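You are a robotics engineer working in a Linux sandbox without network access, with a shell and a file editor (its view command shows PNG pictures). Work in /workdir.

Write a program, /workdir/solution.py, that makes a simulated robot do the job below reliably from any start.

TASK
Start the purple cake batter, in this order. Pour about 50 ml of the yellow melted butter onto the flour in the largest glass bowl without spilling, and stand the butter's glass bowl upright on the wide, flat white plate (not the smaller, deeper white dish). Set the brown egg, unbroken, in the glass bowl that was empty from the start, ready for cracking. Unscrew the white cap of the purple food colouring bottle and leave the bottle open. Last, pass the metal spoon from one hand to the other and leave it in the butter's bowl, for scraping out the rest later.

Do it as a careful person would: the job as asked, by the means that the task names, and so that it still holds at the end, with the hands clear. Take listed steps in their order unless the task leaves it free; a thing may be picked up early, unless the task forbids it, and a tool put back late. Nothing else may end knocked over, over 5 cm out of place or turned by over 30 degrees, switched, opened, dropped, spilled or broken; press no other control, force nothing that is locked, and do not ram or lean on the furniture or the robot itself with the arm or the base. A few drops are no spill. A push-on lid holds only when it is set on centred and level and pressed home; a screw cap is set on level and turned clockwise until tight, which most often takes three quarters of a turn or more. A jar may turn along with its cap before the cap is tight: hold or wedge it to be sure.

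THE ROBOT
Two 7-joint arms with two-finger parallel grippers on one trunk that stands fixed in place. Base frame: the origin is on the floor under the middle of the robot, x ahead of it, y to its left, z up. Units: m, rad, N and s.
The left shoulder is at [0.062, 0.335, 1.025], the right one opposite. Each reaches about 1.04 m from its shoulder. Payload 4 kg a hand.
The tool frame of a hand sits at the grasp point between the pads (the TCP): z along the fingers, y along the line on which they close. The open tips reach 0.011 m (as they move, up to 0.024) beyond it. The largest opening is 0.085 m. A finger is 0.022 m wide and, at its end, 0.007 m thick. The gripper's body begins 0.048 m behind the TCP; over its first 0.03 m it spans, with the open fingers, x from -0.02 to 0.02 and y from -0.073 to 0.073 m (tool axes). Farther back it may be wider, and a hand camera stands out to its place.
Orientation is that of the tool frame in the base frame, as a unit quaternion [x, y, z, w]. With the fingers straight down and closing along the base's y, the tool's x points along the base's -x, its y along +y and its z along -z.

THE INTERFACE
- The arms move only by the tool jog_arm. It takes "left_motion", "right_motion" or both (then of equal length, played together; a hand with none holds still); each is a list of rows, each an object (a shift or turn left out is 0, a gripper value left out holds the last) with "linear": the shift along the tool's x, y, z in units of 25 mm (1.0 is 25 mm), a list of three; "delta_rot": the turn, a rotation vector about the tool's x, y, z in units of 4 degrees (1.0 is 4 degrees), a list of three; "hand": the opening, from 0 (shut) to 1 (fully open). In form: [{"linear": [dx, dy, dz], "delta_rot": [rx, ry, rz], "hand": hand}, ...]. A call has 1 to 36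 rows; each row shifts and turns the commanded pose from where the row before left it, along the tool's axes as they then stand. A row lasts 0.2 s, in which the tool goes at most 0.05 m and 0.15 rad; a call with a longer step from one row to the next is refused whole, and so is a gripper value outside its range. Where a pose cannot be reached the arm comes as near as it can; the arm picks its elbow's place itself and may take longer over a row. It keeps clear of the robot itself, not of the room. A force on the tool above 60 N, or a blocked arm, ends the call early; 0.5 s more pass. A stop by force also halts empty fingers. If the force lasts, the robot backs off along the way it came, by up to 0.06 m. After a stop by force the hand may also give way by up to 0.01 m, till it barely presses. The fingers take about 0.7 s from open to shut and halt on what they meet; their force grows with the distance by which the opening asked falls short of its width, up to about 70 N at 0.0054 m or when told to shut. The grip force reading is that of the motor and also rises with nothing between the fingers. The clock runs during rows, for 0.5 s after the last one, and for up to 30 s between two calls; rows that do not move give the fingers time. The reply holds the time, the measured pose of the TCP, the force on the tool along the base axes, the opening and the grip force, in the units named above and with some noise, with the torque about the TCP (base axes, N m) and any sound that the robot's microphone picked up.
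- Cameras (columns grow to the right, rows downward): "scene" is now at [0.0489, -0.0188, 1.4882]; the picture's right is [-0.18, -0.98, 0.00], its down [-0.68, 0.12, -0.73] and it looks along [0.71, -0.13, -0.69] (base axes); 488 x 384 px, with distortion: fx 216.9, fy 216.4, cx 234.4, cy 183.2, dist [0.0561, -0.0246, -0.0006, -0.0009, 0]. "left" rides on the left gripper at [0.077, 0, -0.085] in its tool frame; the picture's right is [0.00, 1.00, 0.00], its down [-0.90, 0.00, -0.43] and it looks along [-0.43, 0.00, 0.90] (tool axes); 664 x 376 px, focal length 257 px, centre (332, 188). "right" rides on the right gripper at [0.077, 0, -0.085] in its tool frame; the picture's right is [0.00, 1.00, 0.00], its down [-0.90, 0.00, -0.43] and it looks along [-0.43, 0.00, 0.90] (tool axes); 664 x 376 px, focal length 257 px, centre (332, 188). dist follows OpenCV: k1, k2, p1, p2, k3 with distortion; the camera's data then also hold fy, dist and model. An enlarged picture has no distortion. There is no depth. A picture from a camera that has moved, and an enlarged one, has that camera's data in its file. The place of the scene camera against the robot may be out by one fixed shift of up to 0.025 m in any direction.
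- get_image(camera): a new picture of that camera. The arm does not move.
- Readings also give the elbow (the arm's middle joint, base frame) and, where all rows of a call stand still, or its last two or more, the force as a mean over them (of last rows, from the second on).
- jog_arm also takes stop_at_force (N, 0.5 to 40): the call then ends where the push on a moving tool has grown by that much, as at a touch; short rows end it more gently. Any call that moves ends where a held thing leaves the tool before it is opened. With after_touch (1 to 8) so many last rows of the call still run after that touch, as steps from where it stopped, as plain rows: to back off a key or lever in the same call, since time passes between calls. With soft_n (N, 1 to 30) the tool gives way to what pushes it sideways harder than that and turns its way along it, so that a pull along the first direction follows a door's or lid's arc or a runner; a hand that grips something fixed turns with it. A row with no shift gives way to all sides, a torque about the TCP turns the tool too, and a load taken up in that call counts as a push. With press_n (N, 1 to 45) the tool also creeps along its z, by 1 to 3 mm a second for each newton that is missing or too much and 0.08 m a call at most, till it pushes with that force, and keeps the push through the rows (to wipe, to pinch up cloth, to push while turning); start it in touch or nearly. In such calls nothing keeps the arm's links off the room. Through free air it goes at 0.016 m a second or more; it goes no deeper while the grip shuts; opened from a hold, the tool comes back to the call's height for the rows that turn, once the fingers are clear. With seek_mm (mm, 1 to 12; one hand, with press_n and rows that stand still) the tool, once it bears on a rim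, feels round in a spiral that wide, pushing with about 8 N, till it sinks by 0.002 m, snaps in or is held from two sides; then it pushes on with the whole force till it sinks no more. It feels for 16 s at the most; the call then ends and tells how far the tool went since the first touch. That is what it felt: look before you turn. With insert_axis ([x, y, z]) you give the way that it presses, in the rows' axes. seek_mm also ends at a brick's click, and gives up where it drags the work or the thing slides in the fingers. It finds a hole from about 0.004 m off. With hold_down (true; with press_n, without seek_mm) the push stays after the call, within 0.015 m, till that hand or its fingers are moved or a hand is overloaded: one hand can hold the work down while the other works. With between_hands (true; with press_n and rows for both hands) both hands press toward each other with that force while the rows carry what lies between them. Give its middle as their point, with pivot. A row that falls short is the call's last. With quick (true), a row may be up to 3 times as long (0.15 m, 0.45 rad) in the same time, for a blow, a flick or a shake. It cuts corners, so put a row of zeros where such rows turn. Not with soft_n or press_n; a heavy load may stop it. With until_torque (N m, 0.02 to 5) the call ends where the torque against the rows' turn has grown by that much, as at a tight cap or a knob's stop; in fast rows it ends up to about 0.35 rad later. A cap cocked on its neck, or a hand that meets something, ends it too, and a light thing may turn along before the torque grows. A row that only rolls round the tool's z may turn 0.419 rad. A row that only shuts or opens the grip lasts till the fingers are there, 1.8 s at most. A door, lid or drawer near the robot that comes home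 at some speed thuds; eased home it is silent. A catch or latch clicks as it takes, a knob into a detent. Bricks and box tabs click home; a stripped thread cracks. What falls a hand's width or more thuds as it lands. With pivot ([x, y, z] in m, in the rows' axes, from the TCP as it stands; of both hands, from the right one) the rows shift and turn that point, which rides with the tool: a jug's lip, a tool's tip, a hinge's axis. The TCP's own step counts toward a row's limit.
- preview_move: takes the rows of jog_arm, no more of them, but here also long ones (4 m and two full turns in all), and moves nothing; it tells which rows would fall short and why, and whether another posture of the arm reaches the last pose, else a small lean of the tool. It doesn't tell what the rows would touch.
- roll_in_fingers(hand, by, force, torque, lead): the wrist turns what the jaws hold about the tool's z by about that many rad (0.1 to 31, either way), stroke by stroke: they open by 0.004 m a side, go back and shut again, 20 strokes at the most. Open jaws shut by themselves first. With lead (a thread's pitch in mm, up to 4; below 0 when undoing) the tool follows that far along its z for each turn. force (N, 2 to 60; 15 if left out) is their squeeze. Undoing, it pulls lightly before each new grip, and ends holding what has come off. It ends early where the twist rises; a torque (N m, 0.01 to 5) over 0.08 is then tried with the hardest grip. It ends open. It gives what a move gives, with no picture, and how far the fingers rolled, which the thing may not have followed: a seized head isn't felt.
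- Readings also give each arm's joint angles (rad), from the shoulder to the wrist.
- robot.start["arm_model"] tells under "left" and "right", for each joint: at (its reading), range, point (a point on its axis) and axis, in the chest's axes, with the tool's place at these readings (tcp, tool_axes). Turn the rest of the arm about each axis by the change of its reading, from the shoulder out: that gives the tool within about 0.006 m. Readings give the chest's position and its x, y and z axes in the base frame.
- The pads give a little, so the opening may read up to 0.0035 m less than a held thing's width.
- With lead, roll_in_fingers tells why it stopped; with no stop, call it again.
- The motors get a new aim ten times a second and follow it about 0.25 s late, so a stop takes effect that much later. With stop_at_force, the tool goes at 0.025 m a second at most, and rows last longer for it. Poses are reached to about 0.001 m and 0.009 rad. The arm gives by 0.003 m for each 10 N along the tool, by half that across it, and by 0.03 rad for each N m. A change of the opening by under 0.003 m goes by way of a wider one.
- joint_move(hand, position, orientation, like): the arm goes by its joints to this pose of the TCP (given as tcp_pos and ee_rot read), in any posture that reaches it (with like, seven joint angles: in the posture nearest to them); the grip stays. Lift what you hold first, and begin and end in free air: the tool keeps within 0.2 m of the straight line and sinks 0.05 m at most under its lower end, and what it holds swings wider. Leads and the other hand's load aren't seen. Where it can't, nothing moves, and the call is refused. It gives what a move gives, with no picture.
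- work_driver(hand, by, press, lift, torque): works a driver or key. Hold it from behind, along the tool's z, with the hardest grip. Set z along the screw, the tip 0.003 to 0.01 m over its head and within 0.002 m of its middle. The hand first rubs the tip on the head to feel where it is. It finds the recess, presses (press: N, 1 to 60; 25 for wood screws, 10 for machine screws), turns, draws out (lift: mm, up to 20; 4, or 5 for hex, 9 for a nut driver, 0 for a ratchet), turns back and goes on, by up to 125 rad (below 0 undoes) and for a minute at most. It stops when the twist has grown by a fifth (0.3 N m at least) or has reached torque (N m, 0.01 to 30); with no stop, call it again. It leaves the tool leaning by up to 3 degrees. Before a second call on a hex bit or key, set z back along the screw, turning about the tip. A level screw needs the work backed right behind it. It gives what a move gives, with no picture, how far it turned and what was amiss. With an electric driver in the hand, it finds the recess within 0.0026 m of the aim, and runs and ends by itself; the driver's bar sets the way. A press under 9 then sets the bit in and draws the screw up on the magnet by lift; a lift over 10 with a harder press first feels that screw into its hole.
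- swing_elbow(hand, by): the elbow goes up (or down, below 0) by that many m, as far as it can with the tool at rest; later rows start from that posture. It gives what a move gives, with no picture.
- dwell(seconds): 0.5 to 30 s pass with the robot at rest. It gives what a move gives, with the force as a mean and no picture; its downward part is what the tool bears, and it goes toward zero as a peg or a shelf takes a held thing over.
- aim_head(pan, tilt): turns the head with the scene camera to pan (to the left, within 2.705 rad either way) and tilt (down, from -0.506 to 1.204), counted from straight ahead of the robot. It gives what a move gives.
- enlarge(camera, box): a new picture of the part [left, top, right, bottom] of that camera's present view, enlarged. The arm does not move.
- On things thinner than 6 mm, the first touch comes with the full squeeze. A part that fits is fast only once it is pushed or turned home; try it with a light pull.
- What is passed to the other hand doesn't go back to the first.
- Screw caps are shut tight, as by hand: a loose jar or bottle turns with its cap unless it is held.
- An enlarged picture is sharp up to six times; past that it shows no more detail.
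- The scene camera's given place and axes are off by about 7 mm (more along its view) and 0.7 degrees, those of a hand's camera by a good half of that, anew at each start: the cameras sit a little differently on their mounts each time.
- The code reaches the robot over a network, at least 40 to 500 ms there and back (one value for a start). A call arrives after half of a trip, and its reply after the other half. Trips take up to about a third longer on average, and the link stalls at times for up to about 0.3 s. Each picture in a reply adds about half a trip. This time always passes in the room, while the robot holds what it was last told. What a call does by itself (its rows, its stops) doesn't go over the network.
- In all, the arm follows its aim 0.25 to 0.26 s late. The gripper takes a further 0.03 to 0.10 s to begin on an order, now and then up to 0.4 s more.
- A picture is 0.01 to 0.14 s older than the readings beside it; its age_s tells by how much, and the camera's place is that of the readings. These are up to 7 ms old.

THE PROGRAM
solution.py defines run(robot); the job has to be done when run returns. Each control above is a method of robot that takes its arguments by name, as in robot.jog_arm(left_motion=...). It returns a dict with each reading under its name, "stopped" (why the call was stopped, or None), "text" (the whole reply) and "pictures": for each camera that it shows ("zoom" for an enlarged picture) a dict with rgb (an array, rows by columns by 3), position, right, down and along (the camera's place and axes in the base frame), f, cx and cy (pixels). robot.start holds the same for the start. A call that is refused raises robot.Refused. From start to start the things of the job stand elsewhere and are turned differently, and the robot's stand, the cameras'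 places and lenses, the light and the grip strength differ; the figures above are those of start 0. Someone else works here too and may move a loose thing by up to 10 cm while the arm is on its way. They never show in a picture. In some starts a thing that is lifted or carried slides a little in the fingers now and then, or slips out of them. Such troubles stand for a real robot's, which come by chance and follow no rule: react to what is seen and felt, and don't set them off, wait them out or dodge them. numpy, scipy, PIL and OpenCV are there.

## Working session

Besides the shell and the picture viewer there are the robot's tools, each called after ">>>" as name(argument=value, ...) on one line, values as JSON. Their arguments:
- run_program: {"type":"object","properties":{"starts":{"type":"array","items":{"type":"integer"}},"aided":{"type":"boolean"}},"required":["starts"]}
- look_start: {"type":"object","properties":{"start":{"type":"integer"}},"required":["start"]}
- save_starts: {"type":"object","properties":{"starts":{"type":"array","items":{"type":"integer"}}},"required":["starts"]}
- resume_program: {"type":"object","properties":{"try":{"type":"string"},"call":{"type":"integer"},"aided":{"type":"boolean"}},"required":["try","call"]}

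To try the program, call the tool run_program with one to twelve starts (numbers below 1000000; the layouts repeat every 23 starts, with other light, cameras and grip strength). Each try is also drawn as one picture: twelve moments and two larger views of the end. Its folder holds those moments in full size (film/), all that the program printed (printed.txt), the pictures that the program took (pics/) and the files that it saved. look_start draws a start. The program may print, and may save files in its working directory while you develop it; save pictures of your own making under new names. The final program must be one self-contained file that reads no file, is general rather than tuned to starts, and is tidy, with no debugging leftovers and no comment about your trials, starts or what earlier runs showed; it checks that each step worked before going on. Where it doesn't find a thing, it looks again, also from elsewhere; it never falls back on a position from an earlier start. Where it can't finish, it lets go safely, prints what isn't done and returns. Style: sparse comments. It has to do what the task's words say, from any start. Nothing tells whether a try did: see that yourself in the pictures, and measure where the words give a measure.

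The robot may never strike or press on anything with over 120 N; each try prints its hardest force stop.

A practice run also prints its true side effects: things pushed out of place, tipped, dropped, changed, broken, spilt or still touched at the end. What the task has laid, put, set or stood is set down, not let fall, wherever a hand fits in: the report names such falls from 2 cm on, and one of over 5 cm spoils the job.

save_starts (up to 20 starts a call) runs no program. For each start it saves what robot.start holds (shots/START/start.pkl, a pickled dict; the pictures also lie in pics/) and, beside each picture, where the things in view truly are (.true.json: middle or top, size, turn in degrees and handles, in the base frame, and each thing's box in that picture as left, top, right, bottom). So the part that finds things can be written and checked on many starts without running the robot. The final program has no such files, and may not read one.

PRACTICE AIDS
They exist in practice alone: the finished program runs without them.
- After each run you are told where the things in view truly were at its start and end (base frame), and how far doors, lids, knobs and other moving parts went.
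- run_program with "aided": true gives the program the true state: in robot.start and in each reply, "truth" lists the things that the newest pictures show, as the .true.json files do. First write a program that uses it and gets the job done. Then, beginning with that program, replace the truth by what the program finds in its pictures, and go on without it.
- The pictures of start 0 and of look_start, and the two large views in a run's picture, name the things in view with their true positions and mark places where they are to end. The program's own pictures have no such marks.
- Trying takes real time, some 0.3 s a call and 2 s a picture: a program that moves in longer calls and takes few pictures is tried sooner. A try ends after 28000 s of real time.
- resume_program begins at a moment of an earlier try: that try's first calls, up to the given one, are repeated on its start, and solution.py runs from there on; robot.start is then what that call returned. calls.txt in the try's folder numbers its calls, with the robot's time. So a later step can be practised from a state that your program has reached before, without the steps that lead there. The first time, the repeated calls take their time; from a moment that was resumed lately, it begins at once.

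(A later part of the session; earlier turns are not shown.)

View /workdir/dev/m.png

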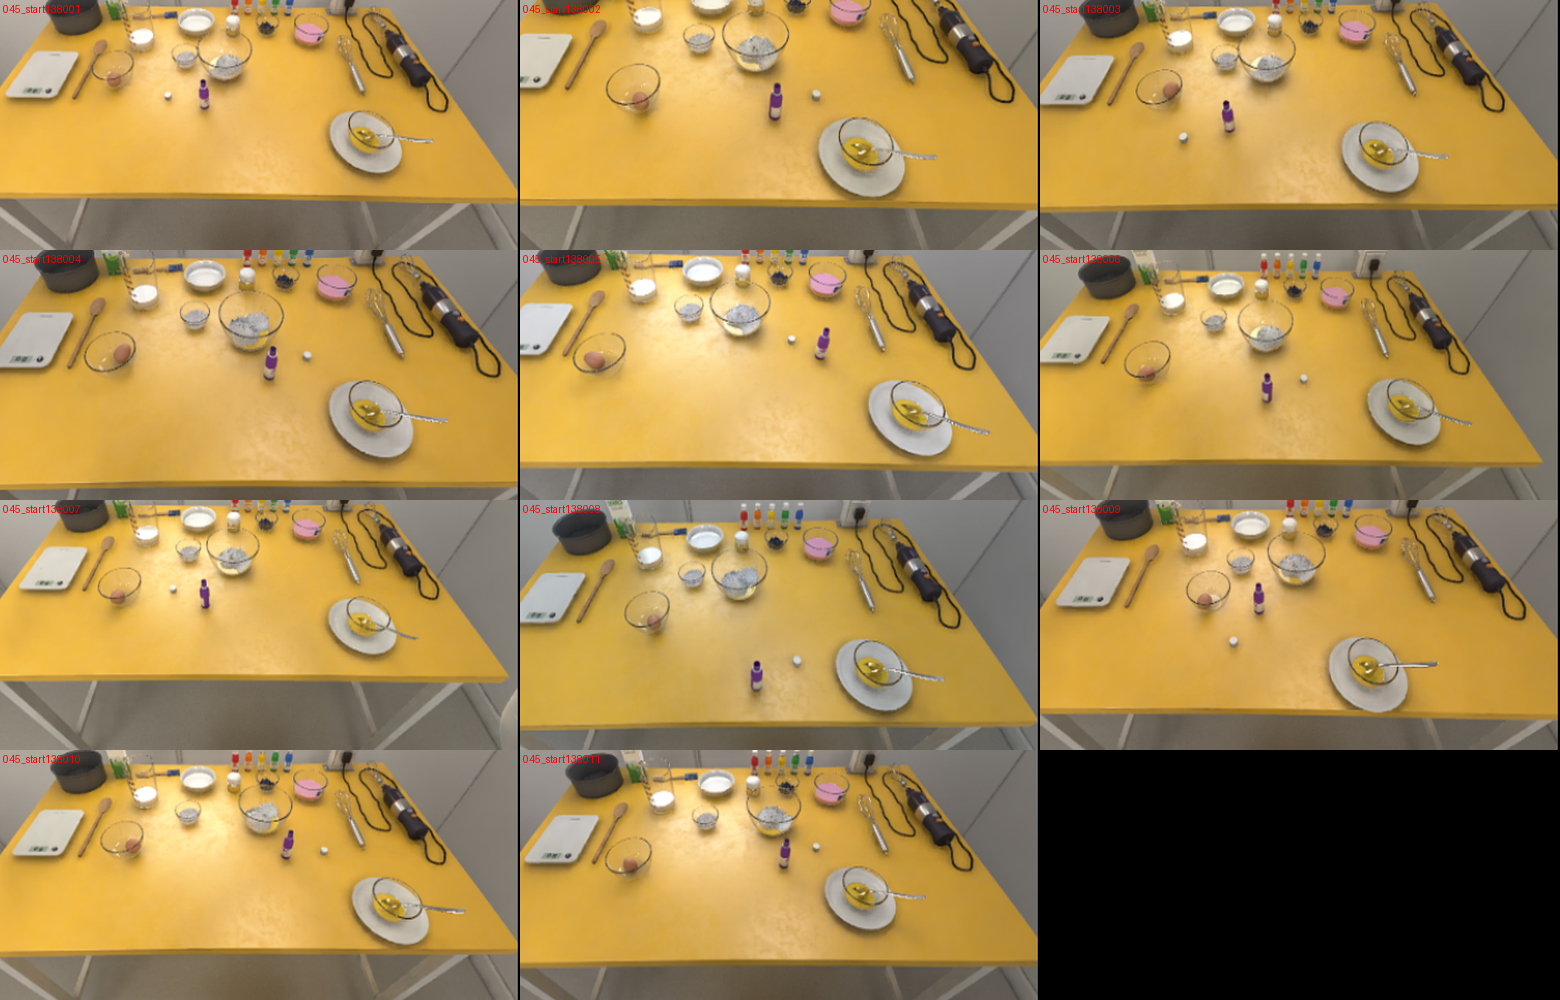

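>>> run_program(starts=[138012,138013,138014,138015,138016,138017,138018,138019,138020,138021,138022,138023])

```text
start 138012: the program ran to its end; ended at 339 s after 192 calls; force stops 0; side effects: none; picture: runs/046_start138012/film.png
truly, at the start (base frame, m): glass butter bowl middle [0.747, -0.361, 0.878], turned 51.0 degrees; large glass mixing bowl middle [0.779, -0.102, 0.895], turned -66.0 degrees; side plate middle [0.504, -0.388, 0.86], turned -116.0 degrees; egg middle [0.472, 0.241, 0.878], turned 71.0 degrees; spare glass bowl middle [0.653, 0.185, 0.88], turned -137.0 degrees; food colouring bottle middle [0.541, -0.041, 0.898], turned -48.0 degrees; spoon middle [0.437, 0.123, 0.859], turned 141.0 degrees; bottle cap middle [0.541, -0.041, 0.941], turned -48.0 degrees
truly, at the end (base frame, m): glass butter bowl middle [0.506, -0.392, 0.885], turned 45.0 degrees; large glass mixing bowl middle [0.779, -0.102, 0.895], turned -66.0 degrees; side plate middle [0.504, -0.388, 0.86], turned -116.0 degrees; egg middle [0.683, 0.177, 0.877], turned 90.0 degrees; spare glass bowl middle [0.654, 0.185, 0.88], turned -136.0 degrees; food colouring bottle middle [0.541, -0.042, 0.898], turned -46.0 degrees; spoon middle [0.47, -0.427, 0.907], turned 49.0 degrees
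truly, parts that move: kitchen scale tare button slides from 0 (shut) to 2 (open) mm: -0 at the start, -0 to -0 on the way, -0 at the end; fast button slides from 0 (shut) to 3 (open) mm: -0 at the start, -0 to -0 on the way, -0 at the end; slow button slides from 0 (shut) to 3 (open) mm: -0 at the start, -0 to -0 on the way, -0 at the end; kitchen timer dial turns from 0 (shut) to 355 (open) degrees: 0 at the start, 0 to 0 on the way, 0 at the end
Poured about 48 ml of butter.
Trying to pass the spoon: the spoon slipped out
All done.

start 138013: the program ran to its end; ended at 385 s after 169 calls; force stops 0; side effects: none; picture: runs/046_start138013/film.png
truly, at the start (base frame, m): glass butter bowl middle [0.793, -0.258, 0.878], turned -97.0 degrees; large glass mixing bowl middle [0.826, -0.041, 0.895], turned -7.0 degrees; side plate middle [0.52, -0.369, 0.86], turned -171.0 degrees; egg middle [0.43, 0.336, 0.878], turned 32.0 degrees; spare glass bowl middle [0.67, 0.386, 0.88], turned 76.0 degrees; food colouring bottle middle [0.601, 0.035, 0.898], turned 58.0 degrees; spoon middle [0.44, 0.001, 0.859], turned 159.0 degrees; bottle cap middle [0.601, 0.035, 0.941], turned 58.0 degrees
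truly, at the end (base frame, m): glass butter bowl middle [0.521, -0.369, 0.885], turned -97.0 degrees; large glass mixing bowl middle [0.826, -0.041, 0.895], turned -7.0 degrees; side plate middle [0.52, -0.369, 0.86], turned -171.0 degrees; egg middle [0.701, 0.386, 0.877], turned 67.0 degrees; spare glass bowl middle [0.671, 0.386, 0.88], turned 76.0 degrees; food colouring bottle middle [0.601, 0.036, 0.898], turned 58.0 degrees; spoon middle [0.495, -0.412, 0.907], turned 62.0 degrees
truly, parts that move: kitchen scale tare button slides from 0 (shut) to 2 (open) mm: -0 at the start, -0 to -0 on the way, -0 at the end; kitchen timer dial turns from 0 (shut) to 355 (open) degrees: 0 at the start, 0 to 0 on the way, 0 at the end; fast button slides from 0 (shut) to 3 (open) mm: -0 at the start, -0 to -0 on the way, -0 at the end; slow button slides from 0 (shut) to 3 (open) mm: -0 at the start, -0 to -0 on the way, -0 at the end
Poured about 52 ml of butter.
All done.

start 138014: the program ran to its end; ended at 341 s after 180 calls; force stops 0; side effects: none; picture: runs/046_start138014/film.png
truly, at the start (base frame, m): glass butter bowl middle [0.751, -0.334, 0.878], turned 14.0 degrees; large glass mixing bowl middle [0.842, -0.073, 0.895], turned 177.0 degrees; side plate middle [0.461, -0.438, 0.86], turned -111.0 degrees; egg middle [0.426, -0.024, 0.878], turned 72.0 degrees; spare glass bowl middle [0.625, 0.301, 0.88], turned 6.0 degrees; food colouring bottle middle [0.653, -0.151, 0.898], turned -20.0 degrees; spoon middle [0.545, 0.055, 0.859], turned 119.0 degrees; bottle cap middle [0.653, -0.151, 0.941], turned -20.0 degrees
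truly, at the end (base frame, m): glass butter bowl middle [0.461, -0.441, 0.885], turned -18.0 degrees; large glass mixing bowl middle [0.842, -0.073, 0.895], turned 177.0 degrees; side plate middle [0.461, -0.438, 0.86], turned -111.0 degrees; egg middle [0.637, 0.272, 0.878], turned 54.0 degrees; spare glass bowl middle [0.625, 0.3, 0.88], turned 6.0 degrees; food colouring bottle middle [0.653, -0.152, 0.898], turned -20.0 degrees; spoon middle [0.426, -0.476, 0.907], turned 47.0 degrees
truly, parts that move: kitchen scale tare button slides from 0 (shut) to 2 (open) mm: -0 at the start, -0 to -0 on the way, -0 at the end; fast button slides from 0 (shut) to 3 (open) mm: -0 at the start, -0 to -0 on the way, -0 at the end; slow button slides from 0 (shut) to 3 (open) mm: -0 at the start, -0 to -0 on the way, -0 at the end; kitchen timer dial turns from 0 (shut) to 355 (open) degrees: 0 at the start, 0 to 0 on the way, 0 at the end
Poured about 50 ml of butter.
All done.

start 138015: the program ran to its end; ended at 318 s after 171 calls; force stops 0; side effects: none; picture: runs/046_start138015/film.png
truly, at the start (base frame, m): glass butter bowl middle [0.799, -0.203, 0.878], turned -76.0 degrees; large glass mixing bowl middle [0.85, 0.001, 0.895], turned -90.0 degrees; side plate middle [0.525, -0.419, 0.86], turned -34.0 degrees; egg middle [0.632, -0.006, 0.878], turned -79.0 degrees; spare glass bowl middle [0.695, 0.186, 0.88], turned 0.0 degrees; food colouring bottle middle [0.576, 0.114, 0.898], turned -113.0 degrees; spoon middle [0.541, -0.055, 0.859], turned -96.0 degrees; bottle cap middle [0.576, 0.114, 0.941], turned -113.0 degrees
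truly, at the end (base frame, m): glass butter bowl middle [0.525, -0.422, 0.885], turned -120.0 degrees; large glass mixing bowl middle [0.85, 0.001, 0.895], turned -90.0 degrees; side plate middle [0.525, -0.419, 0.86], turned -34.0 degrees; egg middle [0.675, 0.21, 0.878], turned -109.0 degrees; spare glass bowl middle [0.695, 0.186, 0.88], turned 0.0 degrees; food colouring bottle middle [0.576, 0.114, 0.898], turned -114.0 degrees; spoon middle [0.498, -0.465, 0.907], turned 63.0 degrees
truly, parts that move: kitchen scale tare button slides from 0 (shut) to 2 (open) mm: -0 at the start, -0 to -0 on the way, -0 at the end; kitchen timer dial turns from 0 (shut) to 355 (open) degrees: 0 at the start, 0 to 0 on the way, 0 at the end
Poured about 47 ml of butter.
All done.

start 138016: the program ran to its end; ended at 345 s after 173 calls; force stops 0; side effects: none; picture: runs/046_start138016/film.png
truly, at the start (base frame, m): glass butter bowl middle [0.787, -0.237, 0.878], turned -16.0 degrees; large glass mixing bowl middle [0.822, 0.028, 0.895], turned 84.0 degrees; side plate middle [0.52, -0.291, 0.86], turned 130.0 degrees; egg middle [0.368, 0.087, 0.878], turned 174.0 degrees; spare glass bowl middle [0.682, 0.385, 0.88], turned -39.0 degrees; food colouring bottle middle [0.593, -0.081, 0.898], turned -108.0 degrees; spoon middle [0.452, 0.242, 0.859], turned 12.0 degrees; bottle cap middle [0.593, -0.081, 0.941], turned -108.0 degrees
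truly, at the end (base frame, m): glass butter bowl middle [0.521, -0.295, 0.885], turned -34.0 degrees; large glass mixing bowl middle [0.822, 0.028, 0.895], turned 84.0 degrees; side plate middle [0.52, -0.291, 0.86], turned 130.0 degrees; egg middle [0.658, 0.403, 0.877], turned -132.0 degrees; spare glass bowl middle [0.682, 0.385, 0.88], turned -39.0 degrees; food colouring bottle middle [0.594, -0.082, 0.898], turned -107.0 degrees; spoon middle [0.493, -0.337, 0.907], turned 62.0 degrees
truly, parts that move: kitchen scale tare button slides from 0 (shut) to 2 (open) mm: -0 at the start, -0 to -0 on the way, -0 at the end; fast button slides from 0 (shut) to 3 (open) mm: -0 at the start, -0 to -0 on the way, -0 at the end; slow button slides from 0 (shut) to 3 (open) mm: -0 at the start, -0 to -0 on the way, -0 at the end; kitchen timer dial turns from 0 (shut) to 355 (open) degrees: 0 at the start, 0 to 0 on the way, 0 at the end
Poured about 48 ml of butter.
All done.

start 138017: the program ran to its end; ended at 349 s after 177 calls; force stops 0; side effects: none; picture: runs/046_start138017/film.png
truly, at the start (base frame, m): glass butter bowl middle [0.801, -0.311, 0.878], turned -107.0 degrees; large glass mixing bowl middle [0.87, 0.006, 0.895], turned -158.0 degrees; side plate middle [0.528, -0.201, 0.86], turned 75.0 degrees; egg middle [0.451, 0.343, 0.878], turned -156.0 degrees; spare glass bowl middle [0.715, 0.43, 0.88], turned -71.0 degrees; food colouring bottle middle [0.694, -0.046, 0.898], turned 84.0 degrees; spoon middle [0.457, 0.073, 0.859], turned 124.0 degrees; bottle cap middle [0.694, -0.046, 0.941], turned 84.0 degrees
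truly, at the end (base frame, m): glass butter bowl middle [0.529, -0.199, 0.885], turned -104.0 degrees; large glass mixing bowl middle [0.87, 0.006, 0.895], turned -158.0 degrees; side plate middle [0.528, -0.201, 0.86], turned 75.0 degrees; egg middle [0.743, 0.438, 0.876], turned -129.0 degrees; spare glass bowl middle [0.716, 0.43, 0.88], turned -71.0 degrees; food colouring bottle middle [0.693, -0.046, 0.898], turned 84.0 degrees; spoon middle [0.503, -0.242, 0.907], turned 63.0 degrees
truly, parts that move: kitchen scale tare button slides from 0 (shut) to 2 (open) mm: -0 at the start, -0 to -0 on the way, -0 at the end; fast button slides from 0 (shut) to 3 (open) mm: -0 at the start, -0 to -0 on the way, -0 at the end; slow button slides from 0 (shut) to 3 (open) mm: -0 at the start, -0 to -0 on the way, -0 at the end; kitchen timer dial turns from 0 (shut) to 355 (open) degrees: 0 at the start, 0 to 0 on the way, 0 at the end
Poured about 48 ml of butter.
All done.

start 138018: the program ran to its end; ended at 311 s after 171 calls; force stops 0; side effects: none; picture: runs/046_start138018/film.png
truly, at the start (base frame, m): glass butter bowl middle [0.698, -0.314, 0.878], turned 86.0 degrees; large glass mixing bowl middle [0.813, -0.074, 0.895], turned 141.0 degrees; side plate middle [0.437, -0.411, 0.86], turned -169.0 degrees; egg middle [0.588, 0.32, 0.878], turned -139.0 degrees; spare glass bowl middle [0.757, 0.362, 0.88], turned 100.0 degrees; food colouring bottle middle [0.458, -0.23, 0.898], turned 130.0 degrees; spoon middle [0.56, 0.066, 0.859], turned 99.0 degrees; bottle cap middle [0.458, -0.23, 0.941], turned 130.0 degrees
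truly, at the end (base frame, m): glass butter bowl middle [0.438, -0.411, 0.885], turned 103.0 degrees; large glass mixing bowl middle [0.813, -0.074, 0.895], turned 141.0 degrees; side plate middle [0.437, -0.411, 0.86], turned -169.0 degrees; egg middle [0.767, 0.391, 0.877], turned -173.0 degrees; spare glass bowl middle [0.757, 0.362, 0.88], turned 101.0 degrees; food colouring bottle middle [0.458, -0.23, 0.898], turned 129.0 degrees; spoon middle [0.414, -0.454, 0.907], turned 62.0 degrees
truly, parts that move: kitchen scale tare button slides from 0 (shut) to 2 (open) mm: -0 at the start, -0 to -0 on the way, -0 at the end; fast button slides from 0 (shut) to 3 (open) mm: -0 at the start, -0 to -0 on the way, -0 at the end; slow button slides from 0 (shut) to 3 (open) mm: -0 at the start, -0 to -0 on the way, -0 at the end; kitchen timer dial turns from 0 (shut) to 355 (open) degrees: 0 at the start, 0 to 0 on the way, 0 at the end
Poured about 48 ml of butter.
All done.

start 138019: the program ran to its end; ended at 365 s after 178 calls; force stops 0; side effects: none; picture: runs/046_start138019/film.png
truly, at the start (base frame, m): glass butter bowl middle [0.845, -0.31, 0.878], turned -173.0 degrees; large glass mixing bowl middle [0.67, -0.013, 0.895], turned 87.0 degrees; side plate middle [0.497, -0.334, 0.86], turned -12.0 degrees; egg middle [0.456, 0.417, 0.878], turned 79.0 degrees; spare glass bowl middle [0.652, 0.366, 0.88], turned 76.0 degrees; food colouring bottle middle [0.713, -0.341, 0.898], turned 59.0 degrees; spoon middle [0.464, 0.072, 0.859], turned -128.0 degrees
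truly, at the end (base frame, m): glass butter bowl middle [0.498, -0.332, 0.885], turned -146.0 degrees; large glass mixing bowl middle [0.67, -0.013, 0.895], turned 87.0 degrees; side plate middle [0.497, -0.334, 0.86], turned -12.0 degrees; egg middle [0.679, 0.382, 0.877], turned 105.0 degrees; spare glass bowl middle [0.653, 0.366, 0.88], turned 76.0 degrees; food colouring bottle middle [0.693, -0.342, 0.898], turned 58.0 degrees; spoon middle [0.472, -0.375, 0.907], turned 64.0 degrees; bottle cap middle [0.606, -0.496, 0.858], turned -2.0 degrees
truly, parts that move: kitchen scale tare button slides from 0 (shut) to 2 (open) mm: -0 at the start, -0 to -0 on the way, -0 at the end; fast button slides from 0 (shut) to 3 (open) mm: -0 at the start, -0 to -0 on the way, -0 at the end; slow button slides from 0 (shut) to 3 (open) mm: -0 at the start, -0 to -0 on the way, -0 at the end; kitchen timer dial turns from 0 (shut) to 355 (open) degrees: 0 at the start, 0 to 0 on the way, 0 at the end
Poured about 52 ml of butter.
All done.

start 138020: the program ran to its end; ended at 305 s after 167 calls; force stops 0; side effects: none; picture: runs/046_start138020/film.png
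truly, at the start (base frame, m): glass butter bowl middle [0.781, -0.302, 0.878], turned -75.0 degrees; large glass mixing bowl middle [0.723, -0.031, 0.895], turned 12.0 degrees; side plate middle [0.542, -0.301, 0.86], turned 179.0 degrees; egg middle [0.458, 0.317, 0.878], turned 17.0 degrees; spare glass bowl middle [0.672, 0.359, 0.88], turned 1.0 degrees; food colouring bottle middle [0.539, 0.053, 0.898], turned -166.0 degrees; spoon middle [0.401, -0.073, 0.859], turned -55.0 degrees; bottle cap middle [0.539, 0.053, 0.941], turned -166.0 degrees
truly, at the end (base frame, m): glass butter bowl middle [0.545, -0.303, 0.885], turned -61.0 degrees; large glass mixing bowl middle [0.723, -0.031, 0.895], turned 12.0 degrees; side plate middle [0.542, -0.301, 0.86], turned 179.0 degrees; egg middle [0.652, 0.335, 0.878], turned 3.0 degrees; spare glass bowl middle [0.672, 0.359, 0.88], turned 1.0 degrees; food colouring bottle middle [0.538, 0.053, 0.898], turned -167.0 degrees; spoon middle [0.518, -0.345, 0.908], turned 63.0 degrees
truly, parts that move: kitchen scale tare button slides from 0 (shut) to 2 (open) mm: -0 at the start, -0 to -0 on the way, -0 at the end; fast button slides from 0 (shut) to 3 (open) mm: -0 at the start, -0 to -0 on the way, -0 at the end; slow button slides from 0 (shut) to 3 (open) mm: -0 at the start, -0 to -0 on the way, -0 at the end; kitchen timer dial turns from 0 (shut) to 355 (open) degrees: 0 at the start, 0 to 0 on the way, 0 at the end
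Poured about 53 ml of butter.
All done.

start 138021: the program ran to its end; ended at 313 s after 170 calls; force stops 0; side effects: none; picture: runs/046_start138021/film.png
truly, at the start (base frame, m): glass butter bowl middle [0.703, -0.231, 0.878], turned 127.0 degrees; large glass mixing bowl middle [0.75, 0.001, 0.895], turned -90.0 degrees; side plate middle [0.442, -0.434, 0.86], turned -12.0 degrees; egg middle [0.381, 0.366, 0.878], turned 115.0 degrees; spare glass bowl middle [0.642, 0.326, 0.88], turned -92.0 degrees; food colouring bottle middle [0.448, -0.1, 0.898], turned 158.0 degrees; spoon middle [0.331, 0.069, 0.859], turned -97.0 degrees; bottle cap middle [0.448, -0.1, 0.941], turned 158.0 degrees
truly, at the end (base frame, m): glass butter bowl middle [0.443, -0.435, 0.885], turned 164.0 degrees; large glass mixing bowl middle [0.75, 0.001, 0.895], turned -90.0 degrees; side plate middle [0.442, -0.434, 0.86], turned -12.0 degrees; egg middle [0.668, 0.309, 0.878], turned 92.0 degrees; spare glass bowl middle [0.642, 0.326, 0.88], turned -92.0 degrees; food colouring bottle middle [0.446, -0.099, 0.898], turned 157.0 degrees; spoon middle [0.406, -0.469, 0.908], turned 47.0 degrees; kitchen scale middle [0.705, 0.66, 0.859], turned -90.0 degrees
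truly, parts that move: kitchen scale tare button slides from 0 (shut) to 2 (open) mm: -0 at the start, -0 to -0 on the way, -0 at the end; fast button slides from 0 (shut) to 3 (open) mm: -0 at the start, -0 to -0 on the way, -0 at the end; slow button slides from 0 (shut) to 3 (open) mm: -0 at the start, -0 to -0 on the way, -0 at the end; kitchen timer dial turns from 0 (shut) to 355 (open) degrees: 0 at the start, 0 to 0 on the way, 0 at the end
Poured about 51 ml of butter.
All done.

start 138022: the program ran to its end; ended at 346 s after 180 calls; force stops 0; side effects: none; picture: runs/046_start138022/film.png
truly, at the start (base frame, m): glass butter bowl middle [0.742, -0.392, 0.878], turned 121.0 degrees; large glass mixing bowl middle [0.738, -0.071, 0.895], turned -6.0 degrees; side plate middle [0.48, -0.462, 0.86], turned 90.0 degrees; egg middle [0.384, 0.227, 0.878], turned -132.0 degrees; spare glass bowl middle [0.664, 0.179, 0.88], turned 76.0 degrees; food colouring bottle middle [0.433, -0.08, 0.898], turned -84.0 degrees; spoon middle [0.52, 0.069, 0.859], turned -100.0 degrees; bottle cap middle [0.433, -0.08, 0.941], turned -84.0 degrees
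truly, at the end (base frame, m): glass butter bowl middle [0.481, -0.464, 0.885], turned 138.0 degrees; large glass mixing bowl middle [0.738, -0.071, 0.895], turned -6.0 degrees; side plate middle [0.48, -0.462, 0.86], turned 90.0 degrees; egg middle [0.633, 0.179, 0.877], turned -102.0 degrees; spare glass bowl middle [0.664, 0.179, 0.88], turned 76.0 degrees; food colouring bottle middle [0.43, -0.08, 0.898], turned -85.0 degrees; spoon middle [0.444, -0.498, 0.907], turned 48.0 degrees
truly, parts that move: kitchen scale tare button slides from 0 (shut) to 2 (open) mm: -0 at the start, -0 to -0 on the way, -0 at the end; fast button slides from 0 (shut) to 3 (open) mm: -0 at the start, -0 to -0 on the way, -0 at the end; slow button slides from 0 (shut) to 3 (open) mm: -0 at the start, -0 to -0 on the way, -0 at the end; kitchen timer dial turns from 0 (shut) to 355 (open) degrees: 0 at the start, 0 to 0 on the way, 0 at the end
Poured about 49 ml of butter.
All done.

start 138023: the program ran to its end; ended at 347 s after 170 calls; force stops 0; side effects: none; picture: runs/046_start138023/film.png
truly, at the start (base frame, m): glass butter bowl middle [0.72, -0.375, 0.878], turned -65.0 degrees; large glass mixing bowl middle [0.823, -0.092, 0.895], turned 104.0 degrees; side plate middle [0.488, -0.359, 0.86], turned -71.0 degrees; egg middle [0.562, 0.322, 0.878], turned -130.0 degrees; spare glass bowl middle [0.664, 0.166, 0.88], turned 97.0 degrees; food colouring bottle middle [0.543, 0.071, 0.898], turned -150.0 degrees; spoon middle [0.42, -0.106, 0.859], turned 4.0 degrees; bottle cap middle [0.543, 0.071, 0.941], turned -150.0 degrees
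truly, at the end (base frame, m): glass butter bowl middle [0.49, -0.361, 0.885], turned -60.0 degrees; large glass mixing bowl middle [0.823, -0.092, 0.895], turned 104.0 degrees; side plate middle [0.488, -0.359, 0.86], turned -71.0 degrees; egg middle [0.635, 0.176, 0.878], turned -129.0 degrees; spare glass bowl middle [0.664, 0.166, 0.88], turned 97.0 degrees; food colouring bottle middle [0.545, 0.07, 0.898], turned -151.0 degrees; spoon middle [0.462, -0.402, 0.907], turned 62.0 degrees
truly, parts that move: kitchen scale tare button slides from 0 (shut) to 2 (open) mm: -0 at the start, -0 to -0 on the way, -0 at the end; fast button slides from 0 (shut) to 3 (open) mm: -0 at the start, -0 to -0 on the way, -0 at the end; slow button slides from 0 (shut) to 3 (open) mm: -0 at the start, -0 to -0 on the way, -0 at the end; kitchen timer dial turns from 0 (shut) to 355 (open) degrees: 0 at the start, 0 to 0 on the way, 0 at the end
Poured about 49 ml of butter.
All done.
```

```bash
cd /workdir && cmp solution.py dev/final_v5.py && cmp solution.py runs/046_start138023/solution.py && echo same; ls runs/046_start138012/pics | grep png | awk -F_ '$1>155' | tr '\n' ' '; python3 - <<'EOF'
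from PIL import Image, ImageDraw
import glob
fs=[sorted(glob.glob(d+'/film/*.png'))[-1] for d in sorted(glob.glob('/workdir/runs/046_*'))]
W,H=520,250
m=Image.new('RGB',(3*W,5*H+60))
for i,f in enumerate(fs):
    im=Image.open(f).convert('RGB'); w,h=im.size
    im=im.crop((int(.17*w),int(.24*h),int(.90*w),int(.72*h))).resize((W,H),Image.LANCZOS)
    ImageDraw.Draw(im).text((3,3),f.split('/')[3],fill=(255,0,0)); m.paste(im,(i%3*W,i//3*H))
z=[f for f in sorted(glob.glob('/workdir/runs/046_start138012/pics/*_zoom.png')) if int(f.split('/')[-1][:3])>165]
for i,f in enumerate(['/workdir/runs/045_start138010/pics/198_zoom.png','/workdir/runs/045_start138010/pics/204_zoom.png',z[0],z[1]]):
    im=Image.open(f).convert('RGB').resize((390,308)); ImageDraw.Draw(im).text((3,3),f[14:],fill=(255,0,0)); m.paste(im,(i*390,4*H))
m.save('/workdir/dev/m.png')
EOF
```

```text
same
164_zoom.png 165_zoom.png 168_zoom.png 170_left.png 172_left.png 176_left.png 184_zoom.png 186_left.png 188_left.png 192_left.png 197_zoom.png 200_zoom.png 202_zoom.png 205_zoom.png 211_zoom.png 212_zoom.png 214_zoom.png 215_right.png 219_zoom.png 224_zoom.png 
```

View /workdir/dev/m.png

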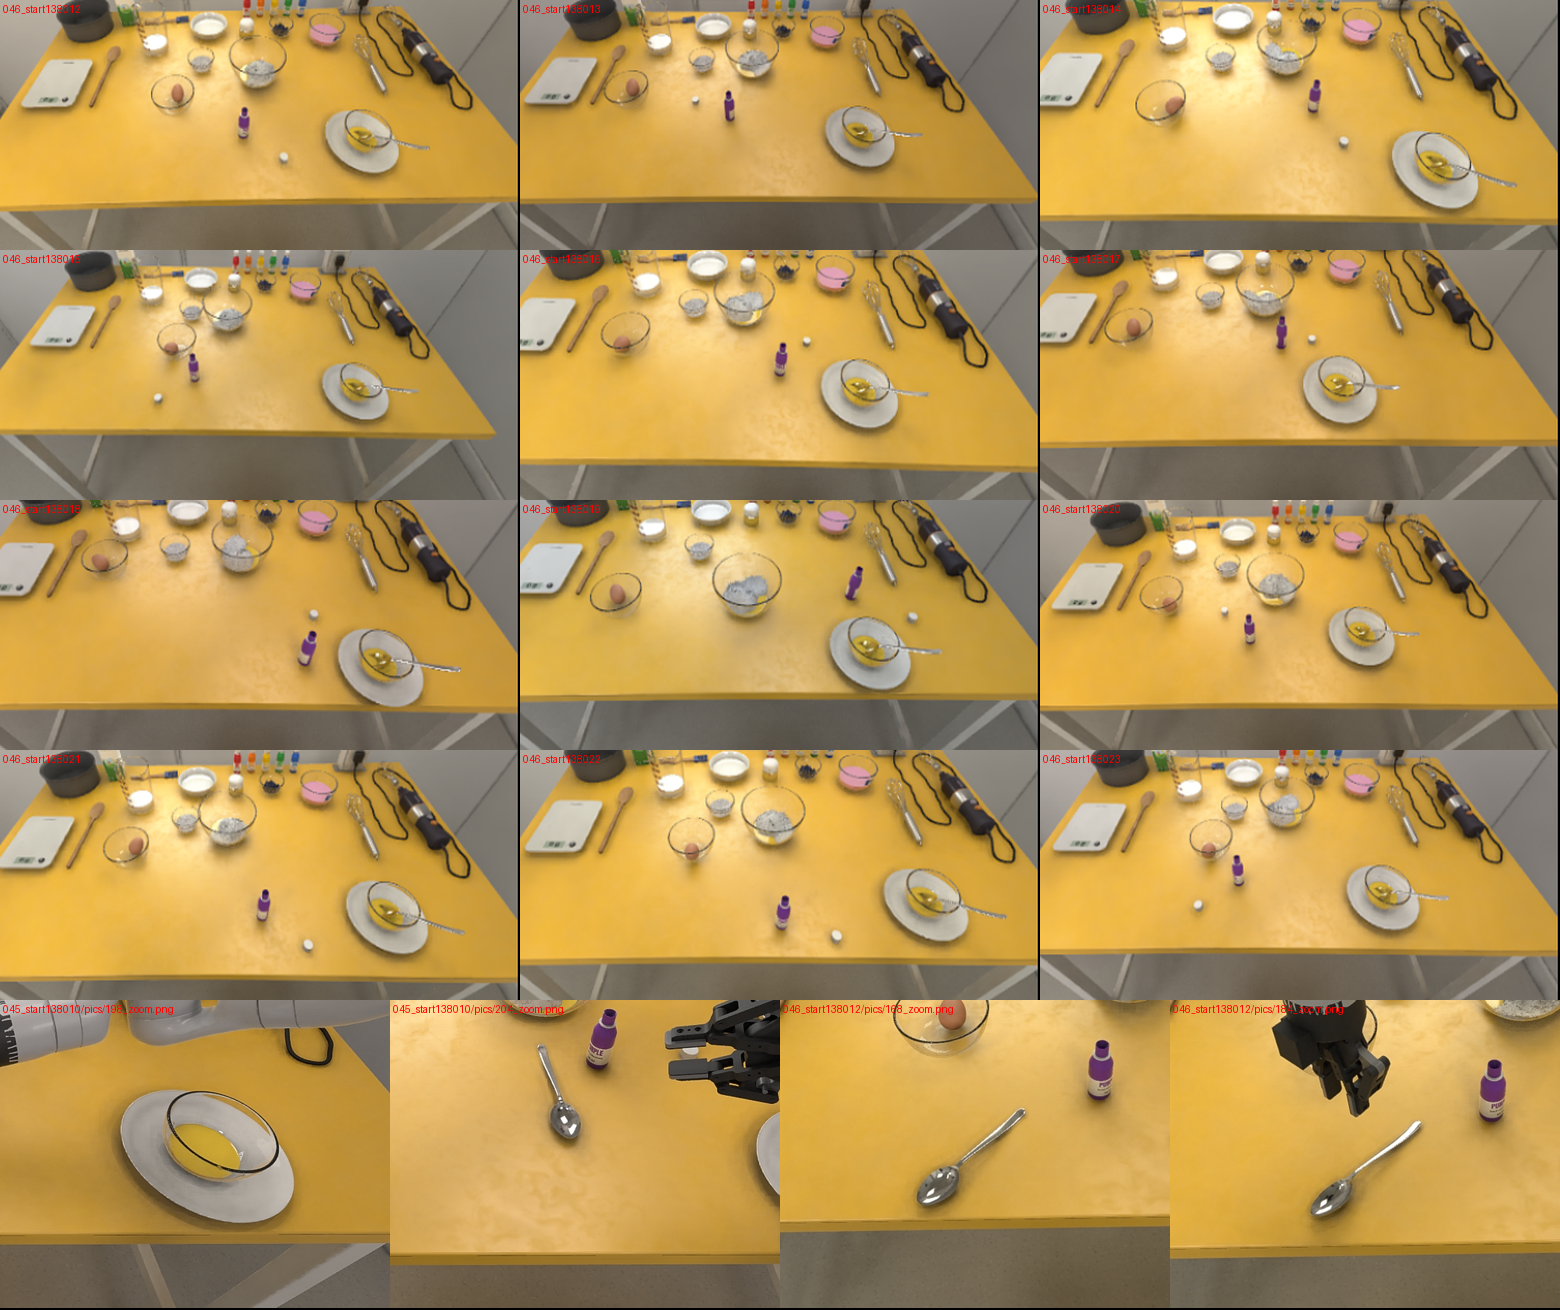

